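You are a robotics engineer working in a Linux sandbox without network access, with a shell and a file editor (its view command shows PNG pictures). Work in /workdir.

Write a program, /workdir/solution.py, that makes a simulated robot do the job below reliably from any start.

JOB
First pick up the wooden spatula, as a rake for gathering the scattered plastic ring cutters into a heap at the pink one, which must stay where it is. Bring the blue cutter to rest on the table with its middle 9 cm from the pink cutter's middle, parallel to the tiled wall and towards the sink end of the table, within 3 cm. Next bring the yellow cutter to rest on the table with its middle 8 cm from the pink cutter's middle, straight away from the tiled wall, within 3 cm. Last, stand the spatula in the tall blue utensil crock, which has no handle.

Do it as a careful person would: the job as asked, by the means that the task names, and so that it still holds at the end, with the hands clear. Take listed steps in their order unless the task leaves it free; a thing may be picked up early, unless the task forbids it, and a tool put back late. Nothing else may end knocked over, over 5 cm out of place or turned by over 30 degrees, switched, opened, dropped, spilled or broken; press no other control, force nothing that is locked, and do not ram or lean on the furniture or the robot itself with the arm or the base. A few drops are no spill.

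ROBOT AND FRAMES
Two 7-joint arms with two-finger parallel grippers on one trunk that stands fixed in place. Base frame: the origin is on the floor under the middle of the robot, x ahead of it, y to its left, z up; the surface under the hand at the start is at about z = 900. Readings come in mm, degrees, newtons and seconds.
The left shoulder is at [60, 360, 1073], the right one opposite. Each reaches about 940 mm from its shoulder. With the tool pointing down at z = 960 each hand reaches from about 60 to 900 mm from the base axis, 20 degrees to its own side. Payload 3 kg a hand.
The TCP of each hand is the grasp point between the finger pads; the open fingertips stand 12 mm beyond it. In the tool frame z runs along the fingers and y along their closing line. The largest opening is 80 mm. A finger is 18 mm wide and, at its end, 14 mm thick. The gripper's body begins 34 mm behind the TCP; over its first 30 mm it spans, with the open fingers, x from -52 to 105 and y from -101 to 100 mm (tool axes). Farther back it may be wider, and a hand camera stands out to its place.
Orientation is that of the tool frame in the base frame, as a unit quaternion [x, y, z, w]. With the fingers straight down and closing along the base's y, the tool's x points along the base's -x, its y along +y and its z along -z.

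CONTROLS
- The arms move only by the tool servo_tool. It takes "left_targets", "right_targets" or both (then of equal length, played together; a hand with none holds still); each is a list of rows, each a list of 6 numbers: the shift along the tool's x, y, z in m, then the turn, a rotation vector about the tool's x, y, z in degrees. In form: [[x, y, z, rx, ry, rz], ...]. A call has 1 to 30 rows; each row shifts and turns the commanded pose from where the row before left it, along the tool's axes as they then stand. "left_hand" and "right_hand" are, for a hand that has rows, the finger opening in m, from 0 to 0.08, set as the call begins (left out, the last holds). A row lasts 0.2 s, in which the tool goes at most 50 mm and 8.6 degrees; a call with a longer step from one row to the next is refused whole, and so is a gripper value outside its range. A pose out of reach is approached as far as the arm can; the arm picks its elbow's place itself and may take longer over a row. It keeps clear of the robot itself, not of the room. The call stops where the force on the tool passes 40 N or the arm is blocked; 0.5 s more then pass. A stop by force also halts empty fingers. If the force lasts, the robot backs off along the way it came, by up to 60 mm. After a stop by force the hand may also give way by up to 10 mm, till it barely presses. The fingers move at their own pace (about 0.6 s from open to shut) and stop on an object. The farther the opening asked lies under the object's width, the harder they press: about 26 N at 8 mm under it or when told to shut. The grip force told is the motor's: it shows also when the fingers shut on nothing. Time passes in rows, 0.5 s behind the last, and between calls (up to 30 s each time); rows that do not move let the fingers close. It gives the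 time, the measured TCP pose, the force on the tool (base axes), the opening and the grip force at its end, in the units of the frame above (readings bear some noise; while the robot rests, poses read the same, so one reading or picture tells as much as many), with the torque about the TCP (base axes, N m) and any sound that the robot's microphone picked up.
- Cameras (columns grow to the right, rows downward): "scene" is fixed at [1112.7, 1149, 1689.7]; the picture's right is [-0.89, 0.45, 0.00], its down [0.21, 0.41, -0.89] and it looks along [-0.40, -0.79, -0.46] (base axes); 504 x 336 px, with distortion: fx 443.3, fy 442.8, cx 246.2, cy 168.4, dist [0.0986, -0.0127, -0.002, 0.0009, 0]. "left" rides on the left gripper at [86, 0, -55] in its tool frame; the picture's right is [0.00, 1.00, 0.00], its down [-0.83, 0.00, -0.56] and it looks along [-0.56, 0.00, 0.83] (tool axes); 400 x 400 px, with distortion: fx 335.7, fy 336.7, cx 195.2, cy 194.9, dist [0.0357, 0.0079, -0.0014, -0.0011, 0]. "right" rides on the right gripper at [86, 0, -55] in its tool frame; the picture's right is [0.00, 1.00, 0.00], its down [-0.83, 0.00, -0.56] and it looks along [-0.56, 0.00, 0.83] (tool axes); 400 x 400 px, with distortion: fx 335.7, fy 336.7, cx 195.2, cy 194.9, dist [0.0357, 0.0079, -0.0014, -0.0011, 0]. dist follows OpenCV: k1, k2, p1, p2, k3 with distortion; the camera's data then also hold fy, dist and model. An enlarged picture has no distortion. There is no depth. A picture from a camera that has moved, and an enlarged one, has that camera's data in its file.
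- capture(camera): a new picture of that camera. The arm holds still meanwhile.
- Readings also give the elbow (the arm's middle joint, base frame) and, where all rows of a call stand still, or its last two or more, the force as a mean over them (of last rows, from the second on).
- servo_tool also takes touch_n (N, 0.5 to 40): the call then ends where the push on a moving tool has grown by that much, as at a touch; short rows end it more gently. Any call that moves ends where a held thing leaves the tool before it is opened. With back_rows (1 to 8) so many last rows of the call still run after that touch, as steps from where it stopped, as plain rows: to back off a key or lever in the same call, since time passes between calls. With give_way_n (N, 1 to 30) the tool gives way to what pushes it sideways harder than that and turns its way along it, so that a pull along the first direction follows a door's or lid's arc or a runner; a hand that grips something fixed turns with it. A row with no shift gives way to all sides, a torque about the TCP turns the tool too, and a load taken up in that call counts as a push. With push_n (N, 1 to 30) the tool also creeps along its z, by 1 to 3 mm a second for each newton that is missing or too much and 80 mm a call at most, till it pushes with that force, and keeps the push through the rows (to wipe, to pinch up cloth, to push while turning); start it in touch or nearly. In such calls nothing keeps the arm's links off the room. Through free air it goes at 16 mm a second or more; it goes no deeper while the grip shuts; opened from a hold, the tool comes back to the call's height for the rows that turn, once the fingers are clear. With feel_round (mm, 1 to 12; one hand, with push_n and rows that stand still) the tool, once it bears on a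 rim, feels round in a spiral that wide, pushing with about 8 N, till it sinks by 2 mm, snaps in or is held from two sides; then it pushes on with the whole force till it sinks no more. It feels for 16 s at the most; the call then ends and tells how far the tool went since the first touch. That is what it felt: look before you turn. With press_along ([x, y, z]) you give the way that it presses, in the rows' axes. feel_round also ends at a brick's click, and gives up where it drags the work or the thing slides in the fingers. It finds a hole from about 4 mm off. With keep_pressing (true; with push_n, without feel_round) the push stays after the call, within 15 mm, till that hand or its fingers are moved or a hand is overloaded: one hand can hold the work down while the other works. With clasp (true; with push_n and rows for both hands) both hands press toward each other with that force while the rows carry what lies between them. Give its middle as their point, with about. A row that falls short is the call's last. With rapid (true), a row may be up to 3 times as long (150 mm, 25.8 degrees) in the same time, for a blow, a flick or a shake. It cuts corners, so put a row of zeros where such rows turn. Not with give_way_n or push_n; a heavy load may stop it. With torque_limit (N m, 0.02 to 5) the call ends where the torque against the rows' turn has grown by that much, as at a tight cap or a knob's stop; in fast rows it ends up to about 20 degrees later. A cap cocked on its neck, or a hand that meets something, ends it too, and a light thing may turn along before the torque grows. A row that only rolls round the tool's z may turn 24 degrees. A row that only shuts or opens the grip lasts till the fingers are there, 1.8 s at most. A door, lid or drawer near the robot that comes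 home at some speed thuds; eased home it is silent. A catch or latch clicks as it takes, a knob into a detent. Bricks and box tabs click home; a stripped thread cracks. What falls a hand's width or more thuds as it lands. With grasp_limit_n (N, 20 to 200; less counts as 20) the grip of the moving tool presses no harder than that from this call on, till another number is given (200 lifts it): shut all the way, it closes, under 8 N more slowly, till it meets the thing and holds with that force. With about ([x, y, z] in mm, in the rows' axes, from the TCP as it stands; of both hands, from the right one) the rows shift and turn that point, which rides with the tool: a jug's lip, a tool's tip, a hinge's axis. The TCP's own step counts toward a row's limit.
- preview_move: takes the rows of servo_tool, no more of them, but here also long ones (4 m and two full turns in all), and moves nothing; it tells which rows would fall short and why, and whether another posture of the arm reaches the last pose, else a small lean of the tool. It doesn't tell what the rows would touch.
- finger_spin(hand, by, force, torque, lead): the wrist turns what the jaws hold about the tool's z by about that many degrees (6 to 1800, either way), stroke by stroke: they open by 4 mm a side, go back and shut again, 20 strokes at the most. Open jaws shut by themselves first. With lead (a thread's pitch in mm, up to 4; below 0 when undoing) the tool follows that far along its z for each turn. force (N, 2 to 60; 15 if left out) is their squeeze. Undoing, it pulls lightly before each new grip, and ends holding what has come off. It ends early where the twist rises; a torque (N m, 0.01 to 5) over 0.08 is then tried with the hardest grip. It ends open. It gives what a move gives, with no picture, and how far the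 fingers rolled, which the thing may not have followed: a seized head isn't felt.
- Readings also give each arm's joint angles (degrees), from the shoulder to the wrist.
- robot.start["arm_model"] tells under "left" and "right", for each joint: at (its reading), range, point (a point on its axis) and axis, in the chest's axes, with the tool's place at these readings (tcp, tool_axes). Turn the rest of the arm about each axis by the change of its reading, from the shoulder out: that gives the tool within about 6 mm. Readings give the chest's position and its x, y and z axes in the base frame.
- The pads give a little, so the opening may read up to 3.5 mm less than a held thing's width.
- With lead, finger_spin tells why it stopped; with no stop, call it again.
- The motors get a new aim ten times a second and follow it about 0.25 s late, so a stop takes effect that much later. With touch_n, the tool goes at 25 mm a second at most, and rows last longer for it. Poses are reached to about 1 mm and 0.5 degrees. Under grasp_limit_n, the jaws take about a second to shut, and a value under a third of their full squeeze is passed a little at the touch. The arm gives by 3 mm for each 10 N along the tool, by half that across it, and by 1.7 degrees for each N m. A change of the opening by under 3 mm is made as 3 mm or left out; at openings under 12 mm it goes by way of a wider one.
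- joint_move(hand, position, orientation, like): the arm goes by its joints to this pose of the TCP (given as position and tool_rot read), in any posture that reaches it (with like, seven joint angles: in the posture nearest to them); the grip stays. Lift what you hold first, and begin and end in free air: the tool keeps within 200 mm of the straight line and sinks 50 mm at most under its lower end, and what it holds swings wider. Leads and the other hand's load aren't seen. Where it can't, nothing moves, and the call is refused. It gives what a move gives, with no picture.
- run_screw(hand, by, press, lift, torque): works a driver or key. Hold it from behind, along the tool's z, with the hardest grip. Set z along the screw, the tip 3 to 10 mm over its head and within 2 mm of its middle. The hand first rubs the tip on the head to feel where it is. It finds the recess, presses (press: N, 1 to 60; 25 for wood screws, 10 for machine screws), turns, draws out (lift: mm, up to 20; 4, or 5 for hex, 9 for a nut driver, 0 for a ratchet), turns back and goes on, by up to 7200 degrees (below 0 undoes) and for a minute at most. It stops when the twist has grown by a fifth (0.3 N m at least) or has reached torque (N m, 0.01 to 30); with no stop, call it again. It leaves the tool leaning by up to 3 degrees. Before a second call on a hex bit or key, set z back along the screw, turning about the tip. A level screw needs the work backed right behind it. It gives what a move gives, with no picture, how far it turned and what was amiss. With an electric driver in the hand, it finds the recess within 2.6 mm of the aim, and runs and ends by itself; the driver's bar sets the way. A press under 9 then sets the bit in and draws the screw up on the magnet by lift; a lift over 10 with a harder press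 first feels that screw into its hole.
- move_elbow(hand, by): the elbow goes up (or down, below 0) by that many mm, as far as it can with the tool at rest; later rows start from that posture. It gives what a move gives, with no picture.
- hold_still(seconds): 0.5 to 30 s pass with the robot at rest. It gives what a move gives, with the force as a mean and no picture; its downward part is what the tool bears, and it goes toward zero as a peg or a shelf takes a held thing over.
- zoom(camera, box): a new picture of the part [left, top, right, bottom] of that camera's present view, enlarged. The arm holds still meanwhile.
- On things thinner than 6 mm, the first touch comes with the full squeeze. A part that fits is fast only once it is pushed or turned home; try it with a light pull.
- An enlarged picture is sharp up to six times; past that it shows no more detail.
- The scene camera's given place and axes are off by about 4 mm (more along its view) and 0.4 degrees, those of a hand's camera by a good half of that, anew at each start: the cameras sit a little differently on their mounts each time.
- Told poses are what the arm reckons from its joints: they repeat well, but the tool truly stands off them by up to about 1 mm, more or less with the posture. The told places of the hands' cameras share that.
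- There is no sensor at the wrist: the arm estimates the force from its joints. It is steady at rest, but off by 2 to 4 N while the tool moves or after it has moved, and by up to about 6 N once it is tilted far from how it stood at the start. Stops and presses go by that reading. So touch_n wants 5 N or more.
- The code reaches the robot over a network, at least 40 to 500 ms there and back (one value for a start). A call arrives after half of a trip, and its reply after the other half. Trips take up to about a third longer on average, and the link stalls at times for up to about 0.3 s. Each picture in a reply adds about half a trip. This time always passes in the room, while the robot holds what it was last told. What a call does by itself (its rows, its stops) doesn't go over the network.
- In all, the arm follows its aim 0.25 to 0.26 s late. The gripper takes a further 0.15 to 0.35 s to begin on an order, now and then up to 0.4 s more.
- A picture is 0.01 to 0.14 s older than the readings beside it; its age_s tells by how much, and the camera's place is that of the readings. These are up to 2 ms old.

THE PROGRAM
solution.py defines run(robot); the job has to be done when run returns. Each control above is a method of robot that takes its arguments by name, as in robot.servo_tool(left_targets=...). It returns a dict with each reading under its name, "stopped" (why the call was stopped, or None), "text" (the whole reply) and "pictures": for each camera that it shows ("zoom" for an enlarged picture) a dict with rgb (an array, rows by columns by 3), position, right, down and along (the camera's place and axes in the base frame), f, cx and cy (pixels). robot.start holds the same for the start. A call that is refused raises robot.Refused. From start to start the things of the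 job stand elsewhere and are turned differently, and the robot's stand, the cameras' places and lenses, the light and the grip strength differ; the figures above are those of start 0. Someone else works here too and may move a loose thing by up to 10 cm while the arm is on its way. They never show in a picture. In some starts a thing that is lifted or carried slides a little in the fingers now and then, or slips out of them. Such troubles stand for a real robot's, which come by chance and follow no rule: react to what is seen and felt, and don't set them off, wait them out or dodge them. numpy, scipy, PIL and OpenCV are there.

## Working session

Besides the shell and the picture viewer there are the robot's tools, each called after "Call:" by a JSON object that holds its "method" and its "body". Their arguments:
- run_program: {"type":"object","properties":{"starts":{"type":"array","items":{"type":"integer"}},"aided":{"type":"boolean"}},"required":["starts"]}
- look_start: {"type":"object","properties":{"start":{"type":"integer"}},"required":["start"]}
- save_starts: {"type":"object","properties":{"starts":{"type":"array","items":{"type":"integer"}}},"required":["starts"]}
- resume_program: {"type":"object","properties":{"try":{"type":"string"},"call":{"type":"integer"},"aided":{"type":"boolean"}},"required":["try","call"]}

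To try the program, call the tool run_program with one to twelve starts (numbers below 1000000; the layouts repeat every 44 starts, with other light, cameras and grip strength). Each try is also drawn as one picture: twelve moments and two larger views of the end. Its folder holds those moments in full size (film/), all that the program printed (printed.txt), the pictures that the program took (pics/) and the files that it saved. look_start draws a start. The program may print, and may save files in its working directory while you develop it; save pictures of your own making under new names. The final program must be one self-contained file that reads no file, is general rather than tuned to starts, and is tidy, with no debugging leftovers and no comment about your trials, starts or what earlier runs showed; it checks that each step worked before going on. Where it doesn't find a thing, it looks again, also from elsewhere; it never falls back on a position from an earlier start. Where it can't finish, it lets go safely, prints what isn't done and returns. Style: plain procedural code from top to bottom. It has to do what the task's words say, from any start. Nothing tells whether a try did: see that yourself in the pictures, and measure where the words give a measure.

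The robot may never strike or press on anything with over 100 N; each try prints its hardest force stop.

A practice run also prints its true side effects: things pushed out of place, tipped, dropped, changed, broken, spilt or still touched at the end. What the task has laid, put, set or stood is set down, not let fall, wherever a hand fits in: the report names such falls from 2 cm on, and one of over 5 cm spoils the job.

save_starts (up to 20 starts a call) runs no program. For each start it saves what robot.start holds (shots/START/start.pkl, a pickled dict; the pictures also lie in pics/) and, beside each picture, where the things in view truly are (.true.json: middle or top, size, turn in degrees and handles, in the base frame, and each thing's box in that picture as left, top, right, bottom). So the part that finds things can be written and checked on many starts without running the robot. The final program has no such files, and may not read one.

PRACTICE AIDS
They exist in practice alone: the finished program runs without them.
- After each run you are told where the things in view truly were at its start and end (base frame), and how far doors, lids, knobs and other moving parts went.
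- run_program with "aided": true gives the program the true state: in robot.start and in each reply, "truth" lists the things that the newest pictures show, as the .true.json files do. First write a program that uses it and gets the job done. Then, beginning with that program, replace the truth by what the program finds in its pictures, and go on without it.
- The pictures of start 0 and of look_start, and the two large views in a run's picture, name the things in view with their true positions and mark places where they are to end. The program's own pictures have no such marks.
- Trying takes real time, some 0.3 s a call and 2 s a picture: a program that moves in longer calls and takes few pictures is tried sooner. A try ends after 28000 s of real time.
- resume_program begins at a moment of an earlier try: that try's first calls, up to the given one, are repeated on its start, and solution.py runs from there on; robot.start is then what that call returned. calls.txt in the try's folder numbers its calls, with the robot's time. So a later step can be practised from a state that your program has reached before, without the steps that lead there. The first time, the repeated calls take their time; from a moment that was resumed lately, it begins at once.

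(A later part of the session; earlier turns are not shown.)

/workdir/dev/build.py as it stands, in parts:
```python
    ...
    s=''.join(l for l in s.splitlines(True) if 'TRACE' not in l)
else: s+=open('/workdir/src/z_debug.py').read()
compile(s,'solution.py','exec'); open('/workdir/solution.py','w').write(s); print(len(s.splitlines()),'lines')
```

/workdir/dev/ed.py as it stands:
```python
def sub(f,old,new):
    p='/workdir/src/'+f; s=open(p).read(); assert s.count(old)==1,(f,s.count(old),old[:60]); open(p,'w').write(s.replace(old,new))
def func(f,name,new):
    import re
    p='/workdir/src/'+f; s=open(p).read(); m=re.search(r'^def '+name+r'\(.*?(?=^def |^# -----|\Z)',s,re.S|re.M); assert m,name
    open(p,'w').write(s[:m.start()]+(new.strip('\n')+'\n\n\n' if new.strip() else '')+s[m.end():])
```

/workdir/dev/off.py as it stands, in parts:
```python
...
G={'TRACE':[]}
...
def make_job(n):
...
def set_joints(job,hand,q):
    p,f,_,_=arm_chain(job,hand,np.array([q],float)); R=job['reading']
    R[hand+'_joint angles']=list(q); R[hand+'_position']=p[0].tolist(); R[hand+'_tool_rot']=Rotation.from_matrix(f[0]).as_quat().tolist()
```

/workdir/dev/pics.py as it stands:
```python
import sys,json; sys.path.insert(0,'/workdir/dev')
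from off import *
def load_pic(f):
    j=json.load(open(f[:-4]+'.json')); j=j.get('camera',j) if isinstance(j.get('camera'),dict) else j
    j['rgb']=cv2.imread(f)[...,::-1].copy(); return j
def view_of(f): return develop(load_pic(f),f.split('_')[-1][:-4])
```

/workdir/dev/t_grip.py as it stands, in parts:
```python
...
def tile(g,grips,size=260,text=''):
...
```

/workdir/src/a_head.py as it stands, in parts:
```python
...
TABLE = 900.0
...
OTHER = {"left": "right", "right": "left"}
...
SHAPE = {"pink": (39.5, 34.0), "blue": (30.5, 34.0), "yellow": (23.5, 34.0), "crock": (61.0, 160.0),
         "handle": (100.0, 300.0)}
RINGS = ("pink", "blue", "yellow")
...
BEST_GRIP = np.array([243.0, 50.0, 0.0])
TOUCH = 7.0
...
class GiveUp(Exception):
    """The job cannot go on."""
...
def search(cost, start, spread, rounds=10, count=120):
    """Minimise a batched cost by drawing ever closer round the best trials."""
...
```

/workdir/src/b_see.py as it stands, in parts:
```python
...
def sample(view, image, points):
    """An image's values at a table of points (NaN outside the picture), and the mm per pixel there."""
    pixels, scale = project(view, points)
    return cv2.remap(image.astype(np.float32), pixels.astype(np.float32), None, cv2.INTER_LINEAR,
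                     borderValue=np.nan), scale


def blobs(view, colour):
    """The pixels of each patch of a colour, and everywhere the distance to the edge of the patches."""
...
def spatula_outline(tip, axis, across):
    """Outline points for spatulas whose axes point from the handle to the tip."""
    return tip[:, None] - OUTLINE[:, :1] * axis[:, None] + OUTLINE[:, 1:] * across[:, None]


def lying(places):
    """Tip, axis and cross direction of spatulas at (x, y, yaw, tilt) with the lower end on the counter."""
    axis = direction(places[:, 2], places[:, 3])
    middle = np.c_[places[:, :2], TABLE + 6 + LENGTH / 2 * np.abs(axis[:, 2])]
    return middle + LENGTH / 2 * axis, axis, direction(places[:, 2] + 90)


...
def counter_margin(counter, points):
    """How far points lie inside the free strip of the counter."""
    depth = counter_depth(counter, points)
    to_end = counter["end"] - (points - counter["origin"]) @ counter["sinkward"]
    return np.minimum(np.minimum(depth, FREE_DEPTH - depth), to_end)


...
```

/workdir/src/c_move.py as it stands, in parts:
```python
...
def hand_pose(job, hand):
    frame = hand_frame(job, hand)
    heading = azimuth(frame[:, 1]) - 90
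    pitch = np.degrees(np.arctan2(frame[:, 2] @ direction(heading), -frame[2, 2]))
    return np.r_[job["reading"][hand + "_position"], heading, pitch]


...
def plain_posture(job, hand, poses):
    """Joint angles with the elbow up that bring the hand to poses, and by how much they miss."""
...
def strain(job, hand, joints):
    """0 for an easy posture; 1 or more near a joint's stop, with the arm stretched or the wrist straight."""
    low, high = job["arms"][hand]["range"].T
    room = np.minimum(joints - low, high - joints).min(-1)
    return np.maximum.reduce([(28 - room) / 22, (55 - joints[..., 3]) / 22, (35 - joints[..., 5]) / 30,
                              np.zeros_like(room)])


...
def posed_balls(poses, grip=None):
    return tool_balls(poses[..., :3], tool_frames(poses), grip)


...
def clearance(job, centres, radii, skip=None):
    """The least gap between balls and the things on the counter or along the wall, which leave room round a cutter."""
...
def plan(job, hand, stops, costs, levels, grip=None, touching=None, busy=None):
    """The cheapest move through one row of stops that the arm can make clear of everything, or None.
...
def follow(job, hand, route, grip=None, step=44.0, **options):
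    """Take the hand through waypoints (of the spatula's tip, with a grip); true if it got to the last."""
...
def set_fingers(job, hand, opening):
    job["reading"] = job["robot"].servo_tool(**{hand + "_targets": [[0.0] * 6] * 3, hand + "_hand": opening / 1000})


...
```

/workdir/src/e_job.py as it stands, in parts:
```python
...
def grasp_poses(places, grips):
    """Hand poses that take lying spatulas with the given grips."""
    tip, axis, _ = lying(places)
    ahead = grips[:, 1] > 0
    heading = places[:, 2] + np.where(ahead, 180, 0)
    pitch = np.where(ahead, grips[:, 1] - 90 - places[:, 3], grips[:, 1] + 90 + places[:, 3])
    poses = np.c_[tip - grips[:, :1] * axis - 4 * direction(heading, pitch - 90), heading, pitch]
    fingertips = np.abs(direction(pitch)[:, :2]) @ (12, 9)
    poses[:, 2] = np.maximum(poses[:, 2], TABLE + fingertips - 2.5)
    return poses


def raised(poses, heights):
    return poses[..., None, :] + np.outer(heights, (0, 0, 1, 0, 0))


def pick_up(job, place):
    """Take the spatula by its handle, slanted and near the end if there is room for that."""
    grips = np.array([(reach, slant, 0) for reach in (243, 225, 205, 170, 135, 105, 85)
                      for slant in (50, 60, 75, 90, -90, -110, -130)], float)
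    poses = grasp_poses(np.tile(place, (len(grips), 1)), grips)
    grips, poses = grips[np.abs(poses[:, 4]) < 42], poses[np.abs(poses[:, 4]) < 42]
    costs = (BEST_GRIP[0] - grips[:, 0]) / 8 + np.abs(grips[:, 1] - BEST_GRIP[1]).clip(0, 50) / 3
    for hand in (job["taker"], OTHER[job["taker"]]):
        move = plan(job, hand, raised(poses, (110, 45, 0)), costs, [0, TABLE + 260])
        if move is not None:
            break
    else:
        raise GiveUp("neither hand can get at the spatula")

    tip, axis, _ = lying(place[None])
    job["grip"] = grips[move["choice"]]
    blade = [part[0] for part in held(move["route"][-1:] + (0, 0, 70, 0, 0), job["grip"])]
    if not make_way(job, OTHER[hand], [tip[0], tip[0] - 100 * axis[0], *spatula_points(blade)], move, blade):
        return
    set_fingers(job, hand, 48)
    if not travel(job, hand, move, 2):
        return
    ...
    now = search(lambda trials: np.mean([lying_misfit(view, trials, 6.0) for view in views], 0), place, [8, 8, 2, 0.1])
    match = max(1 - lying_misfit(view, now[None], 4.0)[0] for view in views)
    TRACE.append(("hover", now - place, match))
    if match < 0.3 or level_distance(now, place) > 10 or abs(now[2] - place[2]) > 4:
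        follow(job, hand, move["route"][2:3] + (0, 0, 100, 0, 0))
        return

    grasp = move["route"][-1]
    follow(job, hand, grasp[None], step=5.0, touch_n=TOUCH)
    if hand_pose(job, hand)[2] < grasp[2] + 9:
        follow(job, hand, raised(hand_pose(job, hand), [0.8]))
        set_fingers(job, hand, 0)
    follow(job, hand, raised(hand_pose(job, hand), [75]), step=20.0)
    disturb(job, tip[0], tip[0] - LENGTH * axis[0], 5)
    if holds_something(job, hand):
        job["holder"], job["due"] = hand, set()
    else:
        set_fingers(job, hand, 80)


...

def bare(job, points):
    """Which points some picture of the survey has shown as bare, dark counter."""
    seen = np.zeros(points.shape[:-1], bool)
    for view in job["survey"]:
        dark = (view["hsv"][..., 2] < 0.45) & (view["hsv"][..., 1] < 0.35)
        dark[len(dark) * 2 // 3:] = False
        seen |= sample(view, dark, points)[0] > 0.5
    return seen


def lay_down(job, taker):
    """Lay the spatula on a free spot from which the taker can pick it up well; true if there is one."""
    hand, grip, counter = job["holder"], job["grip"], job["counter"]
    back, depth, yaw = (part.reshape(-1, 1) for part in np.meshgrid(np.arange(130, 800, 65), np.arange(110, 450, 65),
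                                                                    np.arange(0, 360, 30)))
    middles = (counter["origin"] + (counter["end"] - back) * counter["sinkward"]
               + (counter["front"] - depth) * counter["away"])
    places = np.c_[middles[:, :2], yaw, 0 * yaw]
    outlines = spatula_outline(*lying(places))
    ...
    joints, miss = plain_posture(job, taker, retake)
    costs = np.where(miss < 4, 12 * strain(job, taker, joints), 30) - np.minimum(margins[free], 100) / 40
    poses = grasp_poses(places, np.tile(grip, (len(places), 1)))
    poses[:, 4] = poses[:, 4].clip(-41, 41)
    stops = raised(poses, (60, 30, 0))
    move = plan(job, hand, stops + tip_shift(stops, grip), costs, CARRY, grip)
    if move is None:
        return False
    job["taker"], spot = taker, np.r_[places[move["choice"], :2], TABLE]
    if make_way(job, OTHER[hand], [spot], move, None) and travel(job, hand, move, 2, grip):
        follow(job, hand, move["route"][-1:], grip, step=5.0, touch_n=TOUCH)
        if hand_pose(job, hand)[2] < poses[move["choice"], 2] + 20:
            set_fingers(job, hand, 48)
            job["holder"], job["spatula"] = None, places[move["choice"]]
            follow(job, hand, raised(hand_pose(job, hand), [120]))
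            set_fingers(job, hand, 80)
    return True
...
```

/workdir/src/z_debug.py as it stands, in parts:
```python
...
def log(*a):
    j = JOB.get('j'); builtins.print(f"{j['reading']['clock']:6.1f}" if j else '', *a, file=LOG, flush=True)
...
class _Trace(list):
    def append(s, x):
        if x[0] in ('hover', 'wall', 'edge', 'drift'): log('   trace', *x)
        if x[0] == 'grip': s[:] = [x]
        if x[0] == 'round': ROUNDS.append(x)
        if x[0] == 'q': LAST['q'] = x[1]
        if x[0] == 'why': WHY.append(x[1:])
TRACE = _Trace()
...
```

```bash
cd /workdir && python3 - <<'E'
import re,glob,numpy as np
R=[]
for d in sorted(glob.glob('/workdir/runs/02*_start*')):
    for l in open(d+'/log.txt'):
        if ' touch ' in l and ' w 4' in l and 'follow' in l:
            to=np.array(re.search(r' to \[(.*?)\]',l)[1].split(),float); at=np.array(re.search(r' at \[(.*?)\]',l)[1].split(),float)
            p=np.radians(abs(at[4])); R.append((at[4],to[2],at[2],at[2]-900-12*np.cos(p)-9*np.sin(p),'FAIL' in l,np.array(re.search(r' F \[(.*?)\]',l)[1].split(),float)[2]))
R=np.array(R); np.set_printoptions(precision=1,suppress=True)
for p in np.unique(np.round(R[:,0]/5)*5):
    r=R[np.abs(R[:,0]-p)<=2.5]; print(p,len(r),'off',np.percentile(r[:,3],[0,50,100]),'touched',r[:,4].mean().round(2),'Fz',np.percentile(r[:,5],[0,50,100]))
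E
grep -n "follow.*right" runs/025_start106/log.txt | tail -5 | cut -c1-200 | head -2; grep -n "follow.*left\|swing.*left" runs/025_start106/log.txt | tail -2 | cut -c1-200 | head -1
cat > dev/t_lay.py <<'E'
from pics import *
job=make_job(18); job['things'].update(blue=np.array([550,-201,900.]))
job['survey']=[view_of(f) for f in sorted(glob.glob('/workdir/runs/025_start106/pics/*.png')) if 'scene' not in f][:12]
counter=job['counter']; print(job['things'])
back, depth, yaw = (part.reshape(-1, 1) for part in np.meshgrid(np.arange(130, 800, 65), np.arange(110, 450, 65), np.arange(0, 360, 30)))
middles = (counter["origin"] + (counter["end"] - back) * counter["sinkward"] + (counter["front"] - depth) * counter["away"])
places = np.c_[middles[:, :2], yaw, 0 * yaw]; outlines = spatula_outline(*lying(places)); margins = counter_margin(counter, outlines).min(1)
retake = grasp_poses(places, np.tile(BEST_GRIP, (len(places), 1)))
c=[margins>25, clearance(job, outlines, 0) > 25, bare(job, outlines).mean(1) > 0.9, clearance(job, *posed_balls(retake)) > 15]
print(len(places),[np.all(c[:i+1],0).sum() for i in range(4)])
im=np.zeros((900,900,3),np.uint8); X,Y=np.meshgrid(np.arange(900)+150.,np.arange(900)-450.,indexing='ij'); P=np.stack([X,Y,0*X+900],-1)
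im[bare(job,P)]=(70,70,70); im[counter_margin(counter,P)<0]//=2
px=lambda p:(int(p[1]+450),int(p[0]-150))
for n,f in job['things'].items(): cv2.circle(im,px(f),int(SHAPE[n][0]),(0,255,255),2)
for p in places[np.all(c,0)]:
    t,a,_=lying(p[None]); cv2.line(im,px(t[0]),px(t[0]-297*a[0]),(0,200,0),1); cv2.circle(im,px(t[0]),5,(0,0,255),1)
cv2.imwrite('/workdir/dev/m.png',im[::-1,::-1][200:])
E
cd dev; python3 t_lay.py
```

```text
-40.0 33 off [-1.  0.  1.] touched 0.67 Fz [-2.  2.  8.]
-30.0 4 off [0.1 0.1 0.1] touched 0.75 Fz [0. 1. 3.]
-20.0 1 off [-0.4 -0.4 -0.4] touched 0.0 Fz [3. 3. 3.]
-15.0 9 off [0.1 0.1 1.1] touched 0.78 Fz [0. 1. 5.]
0.0 3 off [0. 2. 2.] touched 0.33 Fz [0. 3. 6.]
170: 150.8    follow 0.01s right ok to [ 506. -148.  952. -233.   -1.] at [ 458.  -86. 1003. -232.   -1.] q [-11.  -9.  46. 136.   7.  50. -98.] F [-3.  2. -1.] w 9.9   
171: 153.6    follow 0.01s right ok to [ 506. -148.  907. -233.   -1.] at [ 458.  -86.  959. -232.   -1.] q [-12.  -2.  47. 139.   1.  43. -93.] F [ 0.  0. -1.] w 9.9 touch  
161: 144.7    swing 0.01s left ok to [ 663.    7. 1166. -140.   24.] at [ 663.    7. 1166. -140.   24.] q [  26.   41.   -6.   45.   26.  105. -114.] F [-1.  0.  1.] w 79.9    dq [ 3.  0. -6. -0.  4. 
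{'pink': array([ 615., -144.,  900.]), 'blue': array([ 550., -201.,  900.]), 'yellow': array([ 593., -378.,  900.]), 'crock': array([696.,  82., 900.])}
792 [np.int64(532), np.int64(248), np.int64(73), np.int64(35)]
```

View /workdir/dev/m.png

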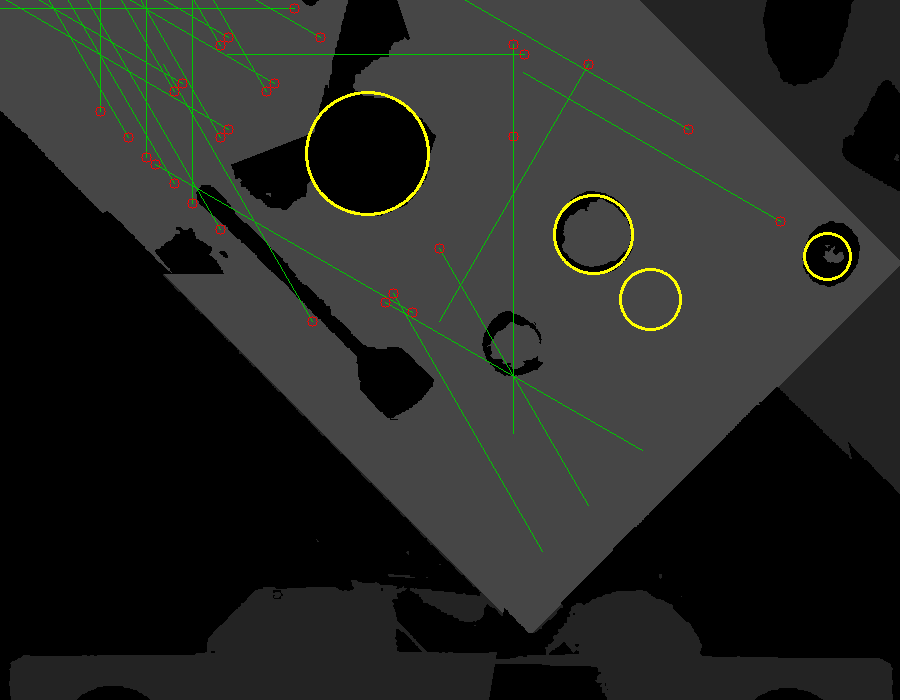

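```bash
cd /workdir && cat > /tmp/e6.py <<'E'
import sys; sys.path.insert(0,'/workdir/dev')
from ed import *
sub('e_job.py','''TABLE + fingertips - 2.5)''','''TABLE + fingertips + 0.5)''')
sub('e_job.py','''    follow(job, hand, grasp[None], step=5.0, touch_n=TOUCH)
    if hand_pose(job, hand)[2] < grasp[2] + 9:
        follow(job, hand, raised(hand_pose(job, hand), [0.8]))
        set_fingers(job, hand, 0)
''','''    if not follow(job, hand, grasp[None], step=5.0, touch_n=TOUCH):
        follow(job, hand, raised(hand_pose(job, hand), [0.8]))
    if hand_pose(job, hand)[2] < grasp[2] + 7:
        set_fingers(job, hand, 0)
''')
sub('e_job.py','''    for hand in (job["taker"], OTHER[job["taker"]]):
        move = plan(job, hand, raised(poses, (110, 45, 0)), costs, [0, TABLE + 260])
        if move is not None:
            break
    else:
        raise GiveUp("neither hand can get at the spatula")
''','''    moves = {hand: plan(job, hand, raised(poses, (110, 45, 0)), costs + 14 * (hand != job["taker"]), [0, TABLE + 260])
             for hand in OTHER}
    hand, move = min(moves.items(), key=lambda entry: np.inf if entry[1] is None else entry[1]["cost"])
    if move is None:
        raise GiveUp("neither hand can get at the spatula")
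''')
func('e_job.py','bare','''
def bare(job, points):
    """Which points some picture of the survey has shown as dark counter, or under the spatula or a cutter."""
    seen = np.zeros(points.shape[:-1], bool)
    for view in job["survey"]:
        free = (view["hsv"][..., 2] < 0.45) & (view["hsv"][..., 1] < 0.35)
        free |= np.min([blobs(view, colour)[1] for colour in ("wood", *RINGS)], 0) < 3
        free[len(free) * 2 // 3:] = False
        seen |= sample(view, free, points)[0] > 0.5
    return seen
''')
sub('e_job.py','''np.meshgrid(np.arange(130, 800, 65), np.arange(110, 450, 65),
                                                                    np.arange(0, 360, 30)))''','''np.meshgrid(np.arange(90, 800, 45), np.arange(90, 460, 45),
                                                                    np.arange(0, 360, 20)))''')
sub('e_job.py','''    retake = grasp_poses(places, np.tile(BEST_GRIP, (len(places), 1)))
    free = ((margins > 25) & (bare(job, outlines).mean(1) > 0.9) & (clearance(job, outlines, 0) > 25)
            & (clearance(job, *posed_balls(retake)) > 15))
    places, retake = places[free], retake[free]
    if not len(places):
        return False

    joints, miss = plain_posture(job, taker, retake)
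    costs = np.where(miss < 4, 12 * strain(job, taker, joints), 30) - np.minimum(margins[free], 100) / 40
    poses = grasp_poses(places, np.tile(grip, (len(places), 1)))
    poses[:, 4] = poses[:, 4].clip(-41, 41)
''','''    free = (margins > 25) & (bare(job, outlines).mean(1) > 0.9) & (clearance(job, outlines, 0) > 25)
    places, margins = places[free], margins[free]
    if not len(places):
        return False

    poses, retakes = (grasp_poses(places, np.tile(each, (len(places), 1))) for each in (grip, BEST_GRIP))
    poses[:, 4] = poses[:, 4].clip(-41, 41)
    costs = (np.where(awkwardness(job, hand, poses) < 1, 0, np.inf) - np.minimum(margins, 100) / 40
             + 12 * np.minimum(awkwardness(job, taker, retakes) + awkwardness(job, taker, raised(retakes, [75])[:, 0]), 3))
''')
sub('e_job.py','''def lay_down(job, taker):''','''def awkwardness(job, hand, poses):
    """The strain of the arm with the hand in these poses; endless where it has no room or does not get there."""
    joints, miss = plain_posture(job, hand, poses)
    return np.where((miss < 4) & (clearance(job, *posed_balls(poses)) > 15), strain(job, hand, joints), np.inf)


def lay_down(job, taker):''')
sub('e_job.py','''    job["taker"], spot = taker''','''    TRACE.append(("lay", places[move["choice"]], costs[move["choice"]], np.isfinite(costs).sum()))
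    job["taker"], spot = taker''')
sub('z_debug.py',"'edge', 'drift')","'edge', 'lay')")
E
python3 /tmp/e6.py && python3 dev/build.py && cat > dev/t_lay.py <<'E'
from pics import *
import time
job=make_job(18); job['things'].update(blue=np.array([550,-201,900.]))
job['survey']=[view_of(f) for f in sorted(glob.glob('/workdir/runs/025_start106/pics/*.png')) if 'scene' not in f][:12]
set_joints(job,'right',[-12,-2,47,139,1,43,-93]); set_joints(job,'left',[26,41,-6,45,26,105,-114]); job['holder']='right'; job['grip']=np.array([88,60,-8.])
G['make_way']=lambda *a:False
for t in OTHER:
    TRACE.clear(); t0=time.time(); print(G['lay_down'](job,t),[x for x in TRACE if x[0]=='lay'],time.time()-t0)
E
cd dev; python3 t_lay.py; cd ..; python3 dev/tl.py 025_start94 50 | cut -c1-330 | grep -v "^[0-9]* rake"; python3 dev/tl.py 025_start183 50 | grep 'G!' | cut -c1-500
```

```text
1512 lines
True [('lay', array([466., -78., 260.,   0.]), np.float64(-1.15978853566751), np.int64(56))] 1.326880693435669
True [('lay', array([466., -78., 260.,   0.]), np.float64(-1.15978853566751), np.int64(56))] 0.4880950450897217
~l[493 471 1183 -77 34] ~r[611 72 1159 -54 -15] R[612 71 956 -54 -15] R[612 71 911 -54 -15] R[613 72 914 -54 -15] R[613 72 988 -54 -15] G[141 77 -4] 
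119 lay_down right Pr9 Pl7 ~l[560 269 1160 -90 22] ~r[575 25 970 -210 -15] R[690 -41 932 -210 -15] R[690 -41 902 -210 -15] R[575 26 1034 -210 -15] 
135 look_for_spatula Pl3 S[561., 32., -31., 0] 
135 pick_up [561 32 -31 0] Pr3 Pl4 ~r[477 82 1023 -211 -40] R[478 82 957 -211 -40] R[478 82 912 -211 -40] R[478 82 916 -211 -40] R[478 83 990 -211 -40] G[239 49 -15] 
231 stand_in_crock Pr12 Pl6 ~l[702 382 1271 -60 28] ~r[614 49 1254 66 63]DROP 
236 recover R[614 49 1284 66 63] 
239 look_for Pr6 ~r[579 -100 1110 74 -12] 
242 look_for blue Pr1 
242 look_for yellow Pr1 
242 look_for_spatula Pr4 R[573 -91 1217 80 -5] S[668., 212., -127., 0] 
245 pick_up [668 212 -127 0] Pr30 Pl26 ~l[470 227 1158 -25 21] ~r[702 255 1024 -127 -40] R[701 255 957 233 -40] R[701 255 912 233 -40] R[701 255 915 -127 -40] R[701 255 989 -127 -40] G![208 -128 1] Pl19 G![208 -128 0] Pl23 ~l[582 379 1341 -77 11] G![217 -128 4] Pl30 G![216 -128 0] Pl30 ~l[299 92 1189 12 38] G[208 -129 6] R[579 9
283 stand_in_crock PrNONE 
283 lay_down left Pr14 Pl9 ~l[243 377 1268 -65 27] R[576 90 1105 -127 -40] ~r[393 -68 1113 60 -39] R[494 113 935 -300 -39] R[494 113 905 -300 -39]touch R[392 -66 1035 60 -39] 
305 look_for_spatula Pr5 ~r[418 -16 1202 55 -17] S[421., -18., 60., 0] 
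307 pick_up [421 -18 60 0] Pl4 Pr9 ~r[531 -180 1339 -252 9] ~l[372 -102 1021 -120 -40] L[372 -102 957 -120 -40] L[372 -102 912 -120 -40]touch L[373 -102 916 -120 -40] L[373 -102 991 -120 -40] G[238 49 17] L[496 110 978 -120 -40] G[238 49 17] Pr13 ~r[362 3 1413 -20 -8] G[235 48 -5] 
331 stand_in_crock Pl13 Pr34 ~r[287 -115 1482 33 33] ~l[677 122 1315 60 69] L[828 244 1090 -300 68] G![190 37 -5] Pr26 ~r[374 -22 1313 29 52] G[233 47 -4] 
344 stand_in_crock Pl13 Pr25 ~r[604 -184 1214 64 52] ~l[774 214 1322 30 60] G[240 46 2] 
351 stand_in_crock Pl9 L[828 244 1090 30 59] L[844 254 902 30 59]touch L[789 221 1151 30 59] L[716 178 1203 30 59] L[716 178 1313 30 59] 
368 stands_in_crock Pl7 ~l[720 138 1252 44 17] 
371 look_for Pr5 ~r[597 -115 1113 -226 -9] 
374 look_for blue Pr1 
374 look_for yellow Pr1 
374 park left Pl5 ~l[479 380 1348 -0 0] 
378 park right Pr6 ~r[380 -379 1350 0 0]
72 rake blue at [395 -241] off 142 Pr9 Pl31 ~l[244 87 1440 -62 9] R[448 131 1105 -100 -40] ~r[370 -55 1225 73 -10] R[315 -240 952 73 -10] G![216 56 -12] Pl30 G![217 56 -12] Pl42 G![218 56 -12] Pl49 ~l[585 92 1274 -130 28] G[220 49 -14] 
91 rake blue at [395 -241] off 142 Pr2 R[315 -241 952 74 -11] R[315 -241 907 74 -11] R[375 -258 907 74 -11] G![220 46 8] Pl24 ~l[249 89 1442 -60 11] G![220 57 -14] Pl27 ~l[256 1 1432 -51 5] G![213 53 -14] Pl35 G![214 55 -14] Pl46 ~l[419 -196 1398 -213 -21] G[213 51 -13] 
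121 rake blue at [497 -276] off 32 Pr5 R[454 -292 907 82 -10] G[228 50 1] Pl25 ~l[255 91 1448 -56 14] G![234 50 1] Pl17 ~l[626 274 1194 -103 40] G![228 50 1] Pl24 G![228 50 1] Pl36 G![228 49 1] Pl40 ~l[266 -1 1353 -47 18] 
```

```bash
cd /workdir && ls && wc -l src/*.py solution.py && cat src/a_head.py src/b_see.py
```

```text
dev
pics
runs
shots
solution.py
src
src_v1
src_v2
src_v3
start0
   117 src/a_head.py
   294 src/b_see.py
   340 src/c_move.py
   259 src/d_look.py
   430 src/e_job.py
    72 src/z_debug.py
  1512 solution.py
  3024 total
"""Rake two ring cutters up to the pink one with the wooden spatula, then stand it in the crock.

One hand works with the spatula while the camera of the other hand watches the blade and the cutters.
Lengths are in mm and angles in degrees.  A hand's pose is (x, y, z, heading, pitch): at pitch 0 the
fingers point down, and a positive pitch tips them towards the heading.  A grip is (reach, slant, roll):
how far the blade's tip is from the finger pads, the angle from the fingers to the spatula (positive
towards the hand's camera), and the turn of the spatula about its own axis.
"""
import cv2
import numpy as np
from scipy.optimize import least_squares
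from scipy.spatial.transform import Rotation

TABLE = 900.0
UP = np.array([0.0, 0.0, 1.0])
OTHER = {"left": "right", "right": "left"}

# Radius and height of the round things, and of the room that a spatula standing in the crock may take up.
SHAPE = {"pink": (39.5, 34.0), "blue": (30.5, 34.0), "yellow": (23.5, 34.0), "crock": (61.0, 160.0),
         "handle": (100.0, 300.0)}
RINGS = ("pink", "blue", "yellow")
ROUND = (*RINGS, "crock")

# Hue range and saturation range after white balance.
COLOUR = {
    "pink": (330, 351, 0.33, 0.85),
    "blue": (182, 205, 0.42, 1.0),
    "yellow": (36, 56, 0.58, 1.0),
    "crock": (207, 255, 0.37, 1.0),
    "wood": (24, 41, 0.28, 0.62),
}

# Half width of the spatula against the distance from the tip of its blade.
LENGTH = 297.0
PROFILE = np.array([(0, 10), (5, 28), (45, 28), (59, 19), (71, 9), (77, 6.5), (256, 6.5), (266, 8),
                    (283, 10), (293, 8), (297, 3)])
STATIONS = np.r_[0, 5:80:8, 95:260:20, 270, 283, 293, 297]
OUTLINE = np.array([(s, side * np.interp(s, *PROFILE.T)) for s in STATIONS for side in (1, -1)]
                   + [(0, 0), (2, 19), (2, -19)])

# Balls (x, y, z, radius) that wrap the hand in its own frame, and (station, side, radius) for the spatula.
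HAND_BALLS = np.array([(0, side * 27, 0, 11) for side in (1, -1)] + [(0, side * 32, -22, 14) for side in (1, -1)]
                      + [(0, y, -58, 24) for y in range(-78, 79, 26)] + [(0, y, -76, 33) for y in (-68, -23, 23, 68)]
                      + [(-33, 0, -66, 26), (86, 0, -62, 30), (45, 0, -90, 25),
                         (0, 0, -135, 48), (0, 0, -190, 55), (0, 0, -250, 52)], float)
SPATULA_BALLS = np.array([(station, side, 4) for station in (3, 24, 45) for side in (-24, 0, 24)]
                         + [(station, 0, 10) for station in range(70, 297, 28)] + [(3, 0, 4)], float)
# Balls along the arm: the shares of shoulder, elbow and wrist in each centre, and the radius.
ARM_BALLS = np.array([(1 / 3, 2 / 3, 0, 75), (0, 1, 0, 80), (0, 2 / 3, 1 / 3, 75), (0, 1 / 3, 2 / 3, 85), (0, 0, 1, 75)])
SHOULDER_ROOM = 160.0
CAMERA = np.array([86.0, 0.0, -55.0])
CAMERA_PITCH = 34.0
PADS = 10.0
WRIST_BACK, WRIST_ASIDE, ARM_LENGTH = 207.0, 88.0, 714.0
GRASP_RANGE, RAKE_RANGE = 920.0, 865.0

# Kitchen things stand along the wall, under cupboards: the arms keep to the front strip of the counter.
FREE_DEPTH = 530.0
CLUTTER_TOP, CUPBOARD_BOTTOM = TABLE + 300, TABLE + 500

# Where the left hand goes for a first look round (x, y, heading, pitch); the right hand mirrors it.
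SURVEY = ((400, 280, 20, 30), (350, 260, 0, -20), (330, 300, -40, -5), (330, 380, 40, -25), (500, 240, 0, -35))

BEST_GRIP = np.array([243.0, 50.0, 0.0])
TOUCH = 7.0
SKIM, HOVER = 7.0, 52.0
CARRY = (TABLE + HOVER, TABLE + 90, TABLE + 205)
STANDOFF, STROKE = 18.0, 110.0
CLOSE_ENOUGH, LEEWAY, SHARP = 13.0, 19.0, 9.0
MOST_STEPS = 120

RANDOM = np.random.default_rng(0)


class GiveUp(Exception):
    """The job cannot go on."""


# ---------------------------------------------------------------- geometry

def unit(vectors):
    return vectors / np.maximum(np.linalg.norm(vectors, axis=-1, keepdims=True), 1e-9)


def direction(azimuth, elevation=0.0):
    a, e = np.broadcast_arrays(np.radians(azimuth), np.radians(elevation))
    return np.stack([np.cos(a) * np.cos(e), np.sin(a) * np.cos(e), np.sin(e)], -1)


def azimuth(vectors):
    return np.degrees(np.arctan2(vectors[..., 1], vectors[..., 0]))


def wrap(angle):
    return (angle + 180) % 360 - 180


def level_distance(a, b):
    return np.linalg.norm(a[..., :2] - b[..., :2], axis=-1)


def segment_distance(point, a, b):
    run = b - a
    share = np.clip(((point - a) * run).sum(-1) / np.maximum((run * run).sum(-1), 1e-9), 0, 1)
    return np.linalg.norm(a + share[..., None] * run - point, axis=-1)


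def search(cost, start, spread, rounds=10, count=120):
    """Minimise a batched cost by drawing ever closer round the best trials."""
    mean, cover = np.array(start, float), np.diag(np.square(spread)).astype(float)
    for _ in range(rounds):
        trials = RANDOM.multivariate_normal(mean, cover, count)
        trials[0] = mean
        steps = trials[np.argsort(cost(trials))[:count // 10]] - mean
        mean, cover = mean + steps.mean(0), 0.15 * cover + 0.85 * steps.T @ steps / len(steps)
    return mean


# ---------------------------------------------------------------- pictures

def develop(picture, camera, shift=(0, 0)):
    """The picture with its colours balanced on the dark, neutral counter."""
    image = cv2.GaussianBlur(picture["rgb"].astype(np.float32), (0, 0), 0.7) / 255
    patches = cv2.blur(image, (5, 5))[::4, ::4].reshape(-1, 3)
    low, high = patches.min(1), patches.max(1)
    grey = patches[(low > 0.07) & (high < 0.5) & (low > 0.6 * high)]
    if len(grey) > 100:
        image /= np.median(grey / grey.mean(1, keepdims=True), 0)
    view = {key: np.array(picture[key], float) for key in ("position", "right", "down", "along")}
    view["camera"] = camera
    view["lens"] = np.array([[picture["f"], 0, picture["cx"] + shift[0]],
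                             [0, picture.get("fy", picture["f"]), picture["cy"] + shift[1]], [0, 0, 1]])
    view["dist"] = np.array(picture.get("dist", np.zeros(5)), float)
    view["hsv"] = cv2.cvtColor(image, cv2.COLOR_RGB2HSV)
    view["blobs"] = {}
    return view


def rays(view, pixels):
    flat = cv2.undistortPoints(np.array(pixels, float).reshape(-1, 1, 2), view["lens"], view["dist"])[:, 0]
    return unit(flat[:, :1] * view["right"] + flat[:, 1:] * view["down"] + view["along"])


def on_level(view, pixels, z):
    lines = rays(view, pixels)
    return view["position"] + lines * (z - view["position"][2]) / np.minimum(lines[:, 2:], -0.02)


def project(view, points):
    """The pixels at which points appear, and the mm per pixel there."""
    offset = points - view["position"]
    depth = np.maximum(offset @ view["along"], 1.0)
    flat = np.clip(np.stack([offset @ view["right"], offset @ view["down"]], -1) / depth[..., None], -2, 2)
    square = (flat * flat).sum(-1, keepdims=True)
    flat *= np.maximum(1 + view["dist"][0] * square + view["dist"][1] * square ** 2, 0.8)
    return flat * view["lens"].diagonal()[:2] + view["lens"][:2, 2], depth / view["lens"][0, 0]


def sample(view, image, points):
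    """An image's values at a table of points (NaN outside the picture), and the mm per pixel there."""
    pixels, scale = project(view, points)
    return cv2.remap(image.astype(np.float32), pixels.astype(np.float32), None, cv2.INTER_LINEAR,
                     borderValue=np.nan), scale


def blobs(view, colour):
    """The pixels of each patch of a colour, and everywhere the distance to the edge of the patches."""
    if colour not in view["blobs"]:
        hue, saturation, value = cv2.split(view["hsv"])
        least_hue, most_hue, least_saturation, most_saturation = COLOUR[colour]
        if colour == "wood":
            bleached = np.clip((value - 0.85) / 0.15, 0, 1)
            most_hue, least_saturation = most_hue + 19 * bleached, least_saturation - 0.05 * bleached
        mask = ((hue > least_hue) & (hue < most_hue) & (saturation > least_saturation)
                & (saturation < most_saturation))
        chroma = saturation * value * mask
        mask &= (chroma > 0.07) & (chroma > 0.35 * cv2.dilate(chroma, np.ones((3, 3))))
        count, labels = cv2.connectedComponents(cv2.dilate(mask.astype(np.uint8), np.ones((7, 7))))
        labels *= mask
        sizes = np.bincount(labels.ravel(), minlength=count)
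        largest = [label for label in 1 + np.argsort(-sizes[1:])[:4] if sizes[label] >= 25]
        patches = [np.argwhere(labels == label)[:, ::-1] for label in largest]
        solid = np.isin(labels, largest).astype(np.uint8)
        if colour in RINGS:
            for patch in patches:
                cv2.fillConvexPoly(solid, cv2.convexHull(patch.astype(np.int32)), 1)
        outside, inside = (cv2.distanceTransform(part, cv2.DIST_L2, 3) for part in (1 - solid, solid))
        view["blobs"][colour] = patches, np.minimum(np.where(solid, 0.5 - inside, outside - 0.5), 400)
    return view["blobs"][colour]


def misfit(view, colour, outlines, tolerance):
    """For each outline point: 0 on the edge of a patch of the colour, up to 1 far from it or unseen."""
    pixels, scale = sample(view, blobs(view, colour)[1], outlines)
    error = np.square(pixels * scale / np.hypot(tolerance, scale))
    return np.nan_to_num(error / (1 + error), nan=1.0)


def round_outline(view, name, near):
    """The outline of the coloured part of a round thing that stands near a place, from its foot."""
    radius, height = SHAPE[name]
    towards = azimuth(view["position"] - near)
    spread = np.degrees(np.arccos(min(radius / level_distance(view["position"], near), 1.0)))
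    front, back = np.linspace(-spread, spread, 2 + int(spread / 8)), np.linspace(spread, 360 - spread, 14)
    sides = [radius * direction(towards + side) + share * height * UP
             for side in (-spread, spread) for share in np.linspace(0, 1, 2 + int(height / 20))[1:-1]]
    if name == "crock":
        foot, rim = radius * direction(towards + front) + 4 * UP, radius * direction(towards + front) - 3 * UP
    else:
        foot, rim = radius * direction(towards + front), (radius - 1.5) * direction(towards + back)
    return np.vstack([foot, rim + height * UP, sides])


def find_round(views, name, counter=None):
    """The foot of a cutter or of the crock from the view that shows it best, or None, and how far off it may be."""
    radius, height = SHAPE[name]
    best, best_doubt = None, np.inf
    for view in views:
        for patch in blobs(view, name)[0]:
            spots = on_level(view, patch[::1 + len(patch) // 200], TABLE + height / 2)
            foot = spots.mean(0) - height / 2 * UP
            scale = project(view, foot)[1]
            if (not radius < np.ptp(spots, axis=0).max() < 4 * (radius + height) or np.hypot(*foot[:2]) > 1400
                    or len(patch) * scale ** 2 < 0.4 * radius * height
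                    or counter is not None and counter_margin(counter, foot) < -90):
                continue

            def cost(trials):
                return misfit(view, name, outline + np.pad(trials, ((0, 0), (0, 1)))[:, None], tolerance).mean(1)

            for tolerance, spread, rounds in ((radius / 5, radius / 2, 6), (2 + radius / 25, 3.0, 4)):
                outline = round_outline(view, name, foot) + TABLE * UP
                foot[:2] = search(cost, foot[:2], [spread] * 2, rounds, count=70)
            match = 1 - cost(foot[None, :2])[0]
            shown, expected = (cv2.convexHull(pixels.astype(np.float32))
                               for pixels in (patch, project(view, outline + foot * (1, 1, 0))[0]))
            excess = cv2.contourArea(shown) / (cv2.contourArea(expected) + 1.5 * cv2.arcLength(expected, True))
            sight = view["position"] - foot
            doubt = 0.011 * sight @ sight / sight[2] + 40 * max(0.75 - match, 0)
            TRACE.append(("round", name, foot, match, view, excess))
            if match > 0.52 and excess < 1.15 and doubt < best_doubt:
                best, best_doubt = foot, doubt
    return best, best_doubt


def camera_shifts(views, counter):
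    """The pixel shift of each hand's camera that makes its sightings of the round things agree."""
    hands = list(OTHER)
    sightings = [(view, index, find_round([view], name, counter)[0])
                 for view in views for index, name in enumerate(ROUND)]
    sightings = [sighting for sighting in sightings if sighting[2] is not None]
    guess = np.zeros((2 + len(ROUND), 2))
    for _, index, foot in sightings:
        guess[2 + index] = foot[:2]

    def errors(values):
        values = values.reshape(-1, 2)
        gaps = [project(view, np.r_[values[2 + index], TABLE])[0] - project(view, foot)[0]
                + values[hands.index(view["camera"])] for view, index, foot in sightings]
        return np.vstack([*gaps, 0.25 * values[:2]]).ravel()

    return dict(zip(hands, least_squares(errors, guess.ravel(), loss="soft_l1").x.reshape(-1, 2)))


def spatula_outline(tip, axis, across):
    """Outline points for spatulas whose axes point from the handle to the tip."""
    return tip[:, None] - OUTLINE[:, :1] * axis[:, None] + OUTLINE[:, 1:] * across[:, None]


def lying(places):
    """Tip, axis and cross direction of spatulas at (x, y, yaw, tilt) with the lower end on the counter."""
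    axis = direction(places[:, 2], places[:, 3])
    middle = np.c_[places[:, :2], TABLE + 6 + LENGTH / 2 * np.abs(axis[:, 2])]
    return middle + LENGTH / 2 * axis, axis, direction(places[:, 2] + 90)


def lying_misfit(view, places, tolerance):
    return misfit(view, "wood", spatula_outline(*lying(places)), tolerance).mean(1)


def find_spatula(views, things):
    """Where the spatula lies, as (x, y, yaw, tilt), and whether the views are enough to be sure of its tilt."""
    def fit(views, start, tolerance, tilt_spread):
        return search(lambda trials: np.mean([lying_misfit(view, trials, tolerance) for view in views], 0)
                      + 0.004 * np.abs(trials[:, 3]), start, [8, 8, 3, tilt_spread], rounds=9)

    found = []
    for view in views:
        fits = []
        for patch in blobs(view, "wood")[0][:2]:
            spots = on_level(view, patch[::1 + len(patch) // 300], TABLE + 6)[:, :2]
            middle = spots.mean(0)
            line = np.linalg.svd(spots - middle, full_matrices=False)[2][0]
            along = (spots - middle) @ line
            if not 100 < np.ptp(along) < 450 or np.hypot(*middle) > 1200:
                continue
            for shift in (along.max() - LENGTH / 2, along.min() + LENGTH / 2):
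                for yaw in (azimuth(line), azimuth(-line)):
                    place = fit([view], [*(middle + shift * line), yaw, 0], 5.0, 4)
                    tip, axis, _ = (part[0] for part in lying(place[None]))
                    spine = sample(view, blobs(view, "wood")[1], tip - STATIONS[:, None, None] * axis)[0]
                    if (spine < 0.5).mean() > 0.6 and abs(axis @ unit(tip - view["position"])) < 0.92:
                        fits.append((1 - lying_misfit(view, place[None], 3.0)[0], place, view))
        found += [best for best in sorted(fits, key=lambda entry: -entry[0])[:1] if best[0] > 0.58]
    if not found:
        return None, False
    place = max(found, key=lambda entry: entry[0])[1]
    agreeing = [view for _, other, view in found
                if level_distance(place, other) < 80 and abs(wrap(place[2] - other[2])) < 30]
    ends = place[:2] + np.outer((-LENGTH / 2, LENGTH / 2), direction(place[2])[:2])
    if any(segment_distance(foot[:2], *ends) < SHAPE[name][0] + 35 for name, foot in things.items()):
        return fit(agreeing, place, 6.0, 6), len(agreeing) > 1
    return fit(agreeing, place * (1, 1, 1, 0), 6.0, 0), True


def wood_spot(view):
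    """Where on the counter the largest patch of wood in view would lie, or None."""
    for patch in blobs(view, "wood")[0][:1]:
        spot = on_level(view, patch, TABLE).mean(0)
        if len(patch) * project(view, spot)[1] ** 2 > 1000 and np.hypot(*spot[:2]) < 1200:
            return spot
    return None


def find_wall(views):
    """The level direction away from the tiled wall, from the straight edges and grout lines in view."""
    starts, ends = [], []
    for view in views:
        grey = cv2.createCLAHE(4.0, (4, 4)).apply(cv2.convertScaleAbs(view["hsv"][..., 2], alpha=240))
        lines = cv2.createLineSegmentDetector().detect(grey)[0]
        lines = np.zeros((1, 4)) if lines is None else lines[:, 0]
        starts.append(rays(view, lines[:, :2]))
        ends.append(rays(view, lines[:, 2:]))
    starts, ends = np.vstack(starts), np.vstack(ends)
    lengths = np.linalg.norm(ends - starts, axis=1)
    starts, ends, lengths = starts[lengths > 0.04], ends[lengths > 0.04], lengths[lengths > 0.04]
    middles, normals = unit(starts + ends), unit(np.cross(starts, ends))
    turns = np.arange(0, 360, 0.5)
    expected = unit(np.cross(middles[:, None], direction(turns)))
    skew = np.degrees(np.linalg.norm(np.cross(expected, normals[:, None]), axis=-1))
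    votes = lengths[:, None] * np.exp(-np.square(skew / 1.5))
    square = turns[np.argmax(votes.sum(0).reshape(4, -1).sum(0))]
    choices = square + 90 * np.arange(4)
    tiles = [votes[(middles[:, 2] > -0.5) & (middles @ direction(away) < -0.4), int((away + 90) % 360 * 2)].sum()
             for away in choices]
    TRACE.append(("wall", square, np.round(tiles, 2)))
    return direction(choices[np.argmax(tiles)])


def find_counter(views, origin, away):
    """The counter's axes, and how far its dark top reaches from a place on it to the end and to the front."""
    sinkward = np.cross(UP, away)
    steps = np.arange(0, 900, 4.0)

    def edge(outward, sideways, offsets):
        points = origin + steps[:, None, None] * outward + offsets[:, None] * sideways
        pale = np.array([sample(view, (view["hsv"][..., 2] > 0.42) & (view["hsv"][..., 1] < 0.3), points)[0]
                         for view in views])
        share = np.nansum(pale, (0, 2)) / np.maximum(np.isfinite(pale).sum((0, 2)), 1)
        rise = np.convolve(share, np.repeat((0, 1 / 3, -1 / 8), (5, 3, 8)), "same")
        rise[:10] = 0
        TRACE.append(("edge", rise.max()))
        return steps[np.argmax(rise)] if rise.max() > 0.33 else None

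    front = edge(away, sinkward, np.arange(-300, 160, 10.0))
    end = None if front is None else edge(sinkward, away, front - np.arange(30, 300, 10.0))
    return None if end is None else {"origin": origin, "sinkward": sinkward, "away": away, "end": end, "front": front}


def counter_depth(counter, points):
    return counter["front"] - (points - counter["origin"]) @ counter["away"]


def counter_margin(counter, points):
    """How far points lie inside the free strip of the counter."""
    depth = counter_depth(counter, points)
    to_end = counter["end"] - (points - counter["origin"]) @ counter["sinkward"]
    return np.minimum(np.minimum(depth, FREE_DEPTH - depth), to_end)


def find_grip(view, pose, grip):
    """How the spatula now sits in the fingers of a hand that the view shows, or None.

    What the view shows badly, such as the end of a blade seen edge on, is kept near its old value.
    """
    tip, axis, across = held(pose, grip)
    line = unit(tip - view["position"])
    blind = np.maximum(1 - np.abs([line @ np.cross(axis, across), line @ across, 1]) / 0.35, 0)
    weights = (0.001, 0.001, 0.002) + blind * (0.02, 0.01, 0)

    def errors(trials, tolerance):
        return misfit(view, "wood", spatula_outline(*held(pose, trials)), tolerance)

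    def cost(trials, tolerance):
        return errors(trials, tolerance).mean(1) + np.abs(trials - grip) @ weights

    slides, swings = np.meshgrid(np.arange(-60, 61, 6.0), np.arange(-40, 41, 2.0))
    trials = grip + np.c_[slides.ravel(), swings.ravel(), np.zeros(slides.size)]
    best = search(lambda trials: cost(trials, 4.0), trials[np.argmin(cost(trials, 8.0))], [6, 2, 8], 7, 80)
    match = 1 - errors(best[None], 4.0)[0]
    TRACE.append(("grip", best, match[OUTLINE[:, 0] < 80].mean(), match.mean()))
    return best if match[OUTLINE[:, 0] < 80].mean() > 0.58 and match.mean() > 0.45 else None


def wood_in_crock(view, crock):
    """Whether the view shows a handle that comes out of the crock's mouth."""
    pixels = np.vstack([np.zeros((1, 2)), *blobs(view, "wood")[0]])
    radius, height = SHAPE["crock"]
    in_mouth = level_distance(on_level(view, pixels, TABLE + height), crock) < radius - 8
    return in_mouth.sum() * project(view, crock + height * UP)[1] ** 2 > 80
```

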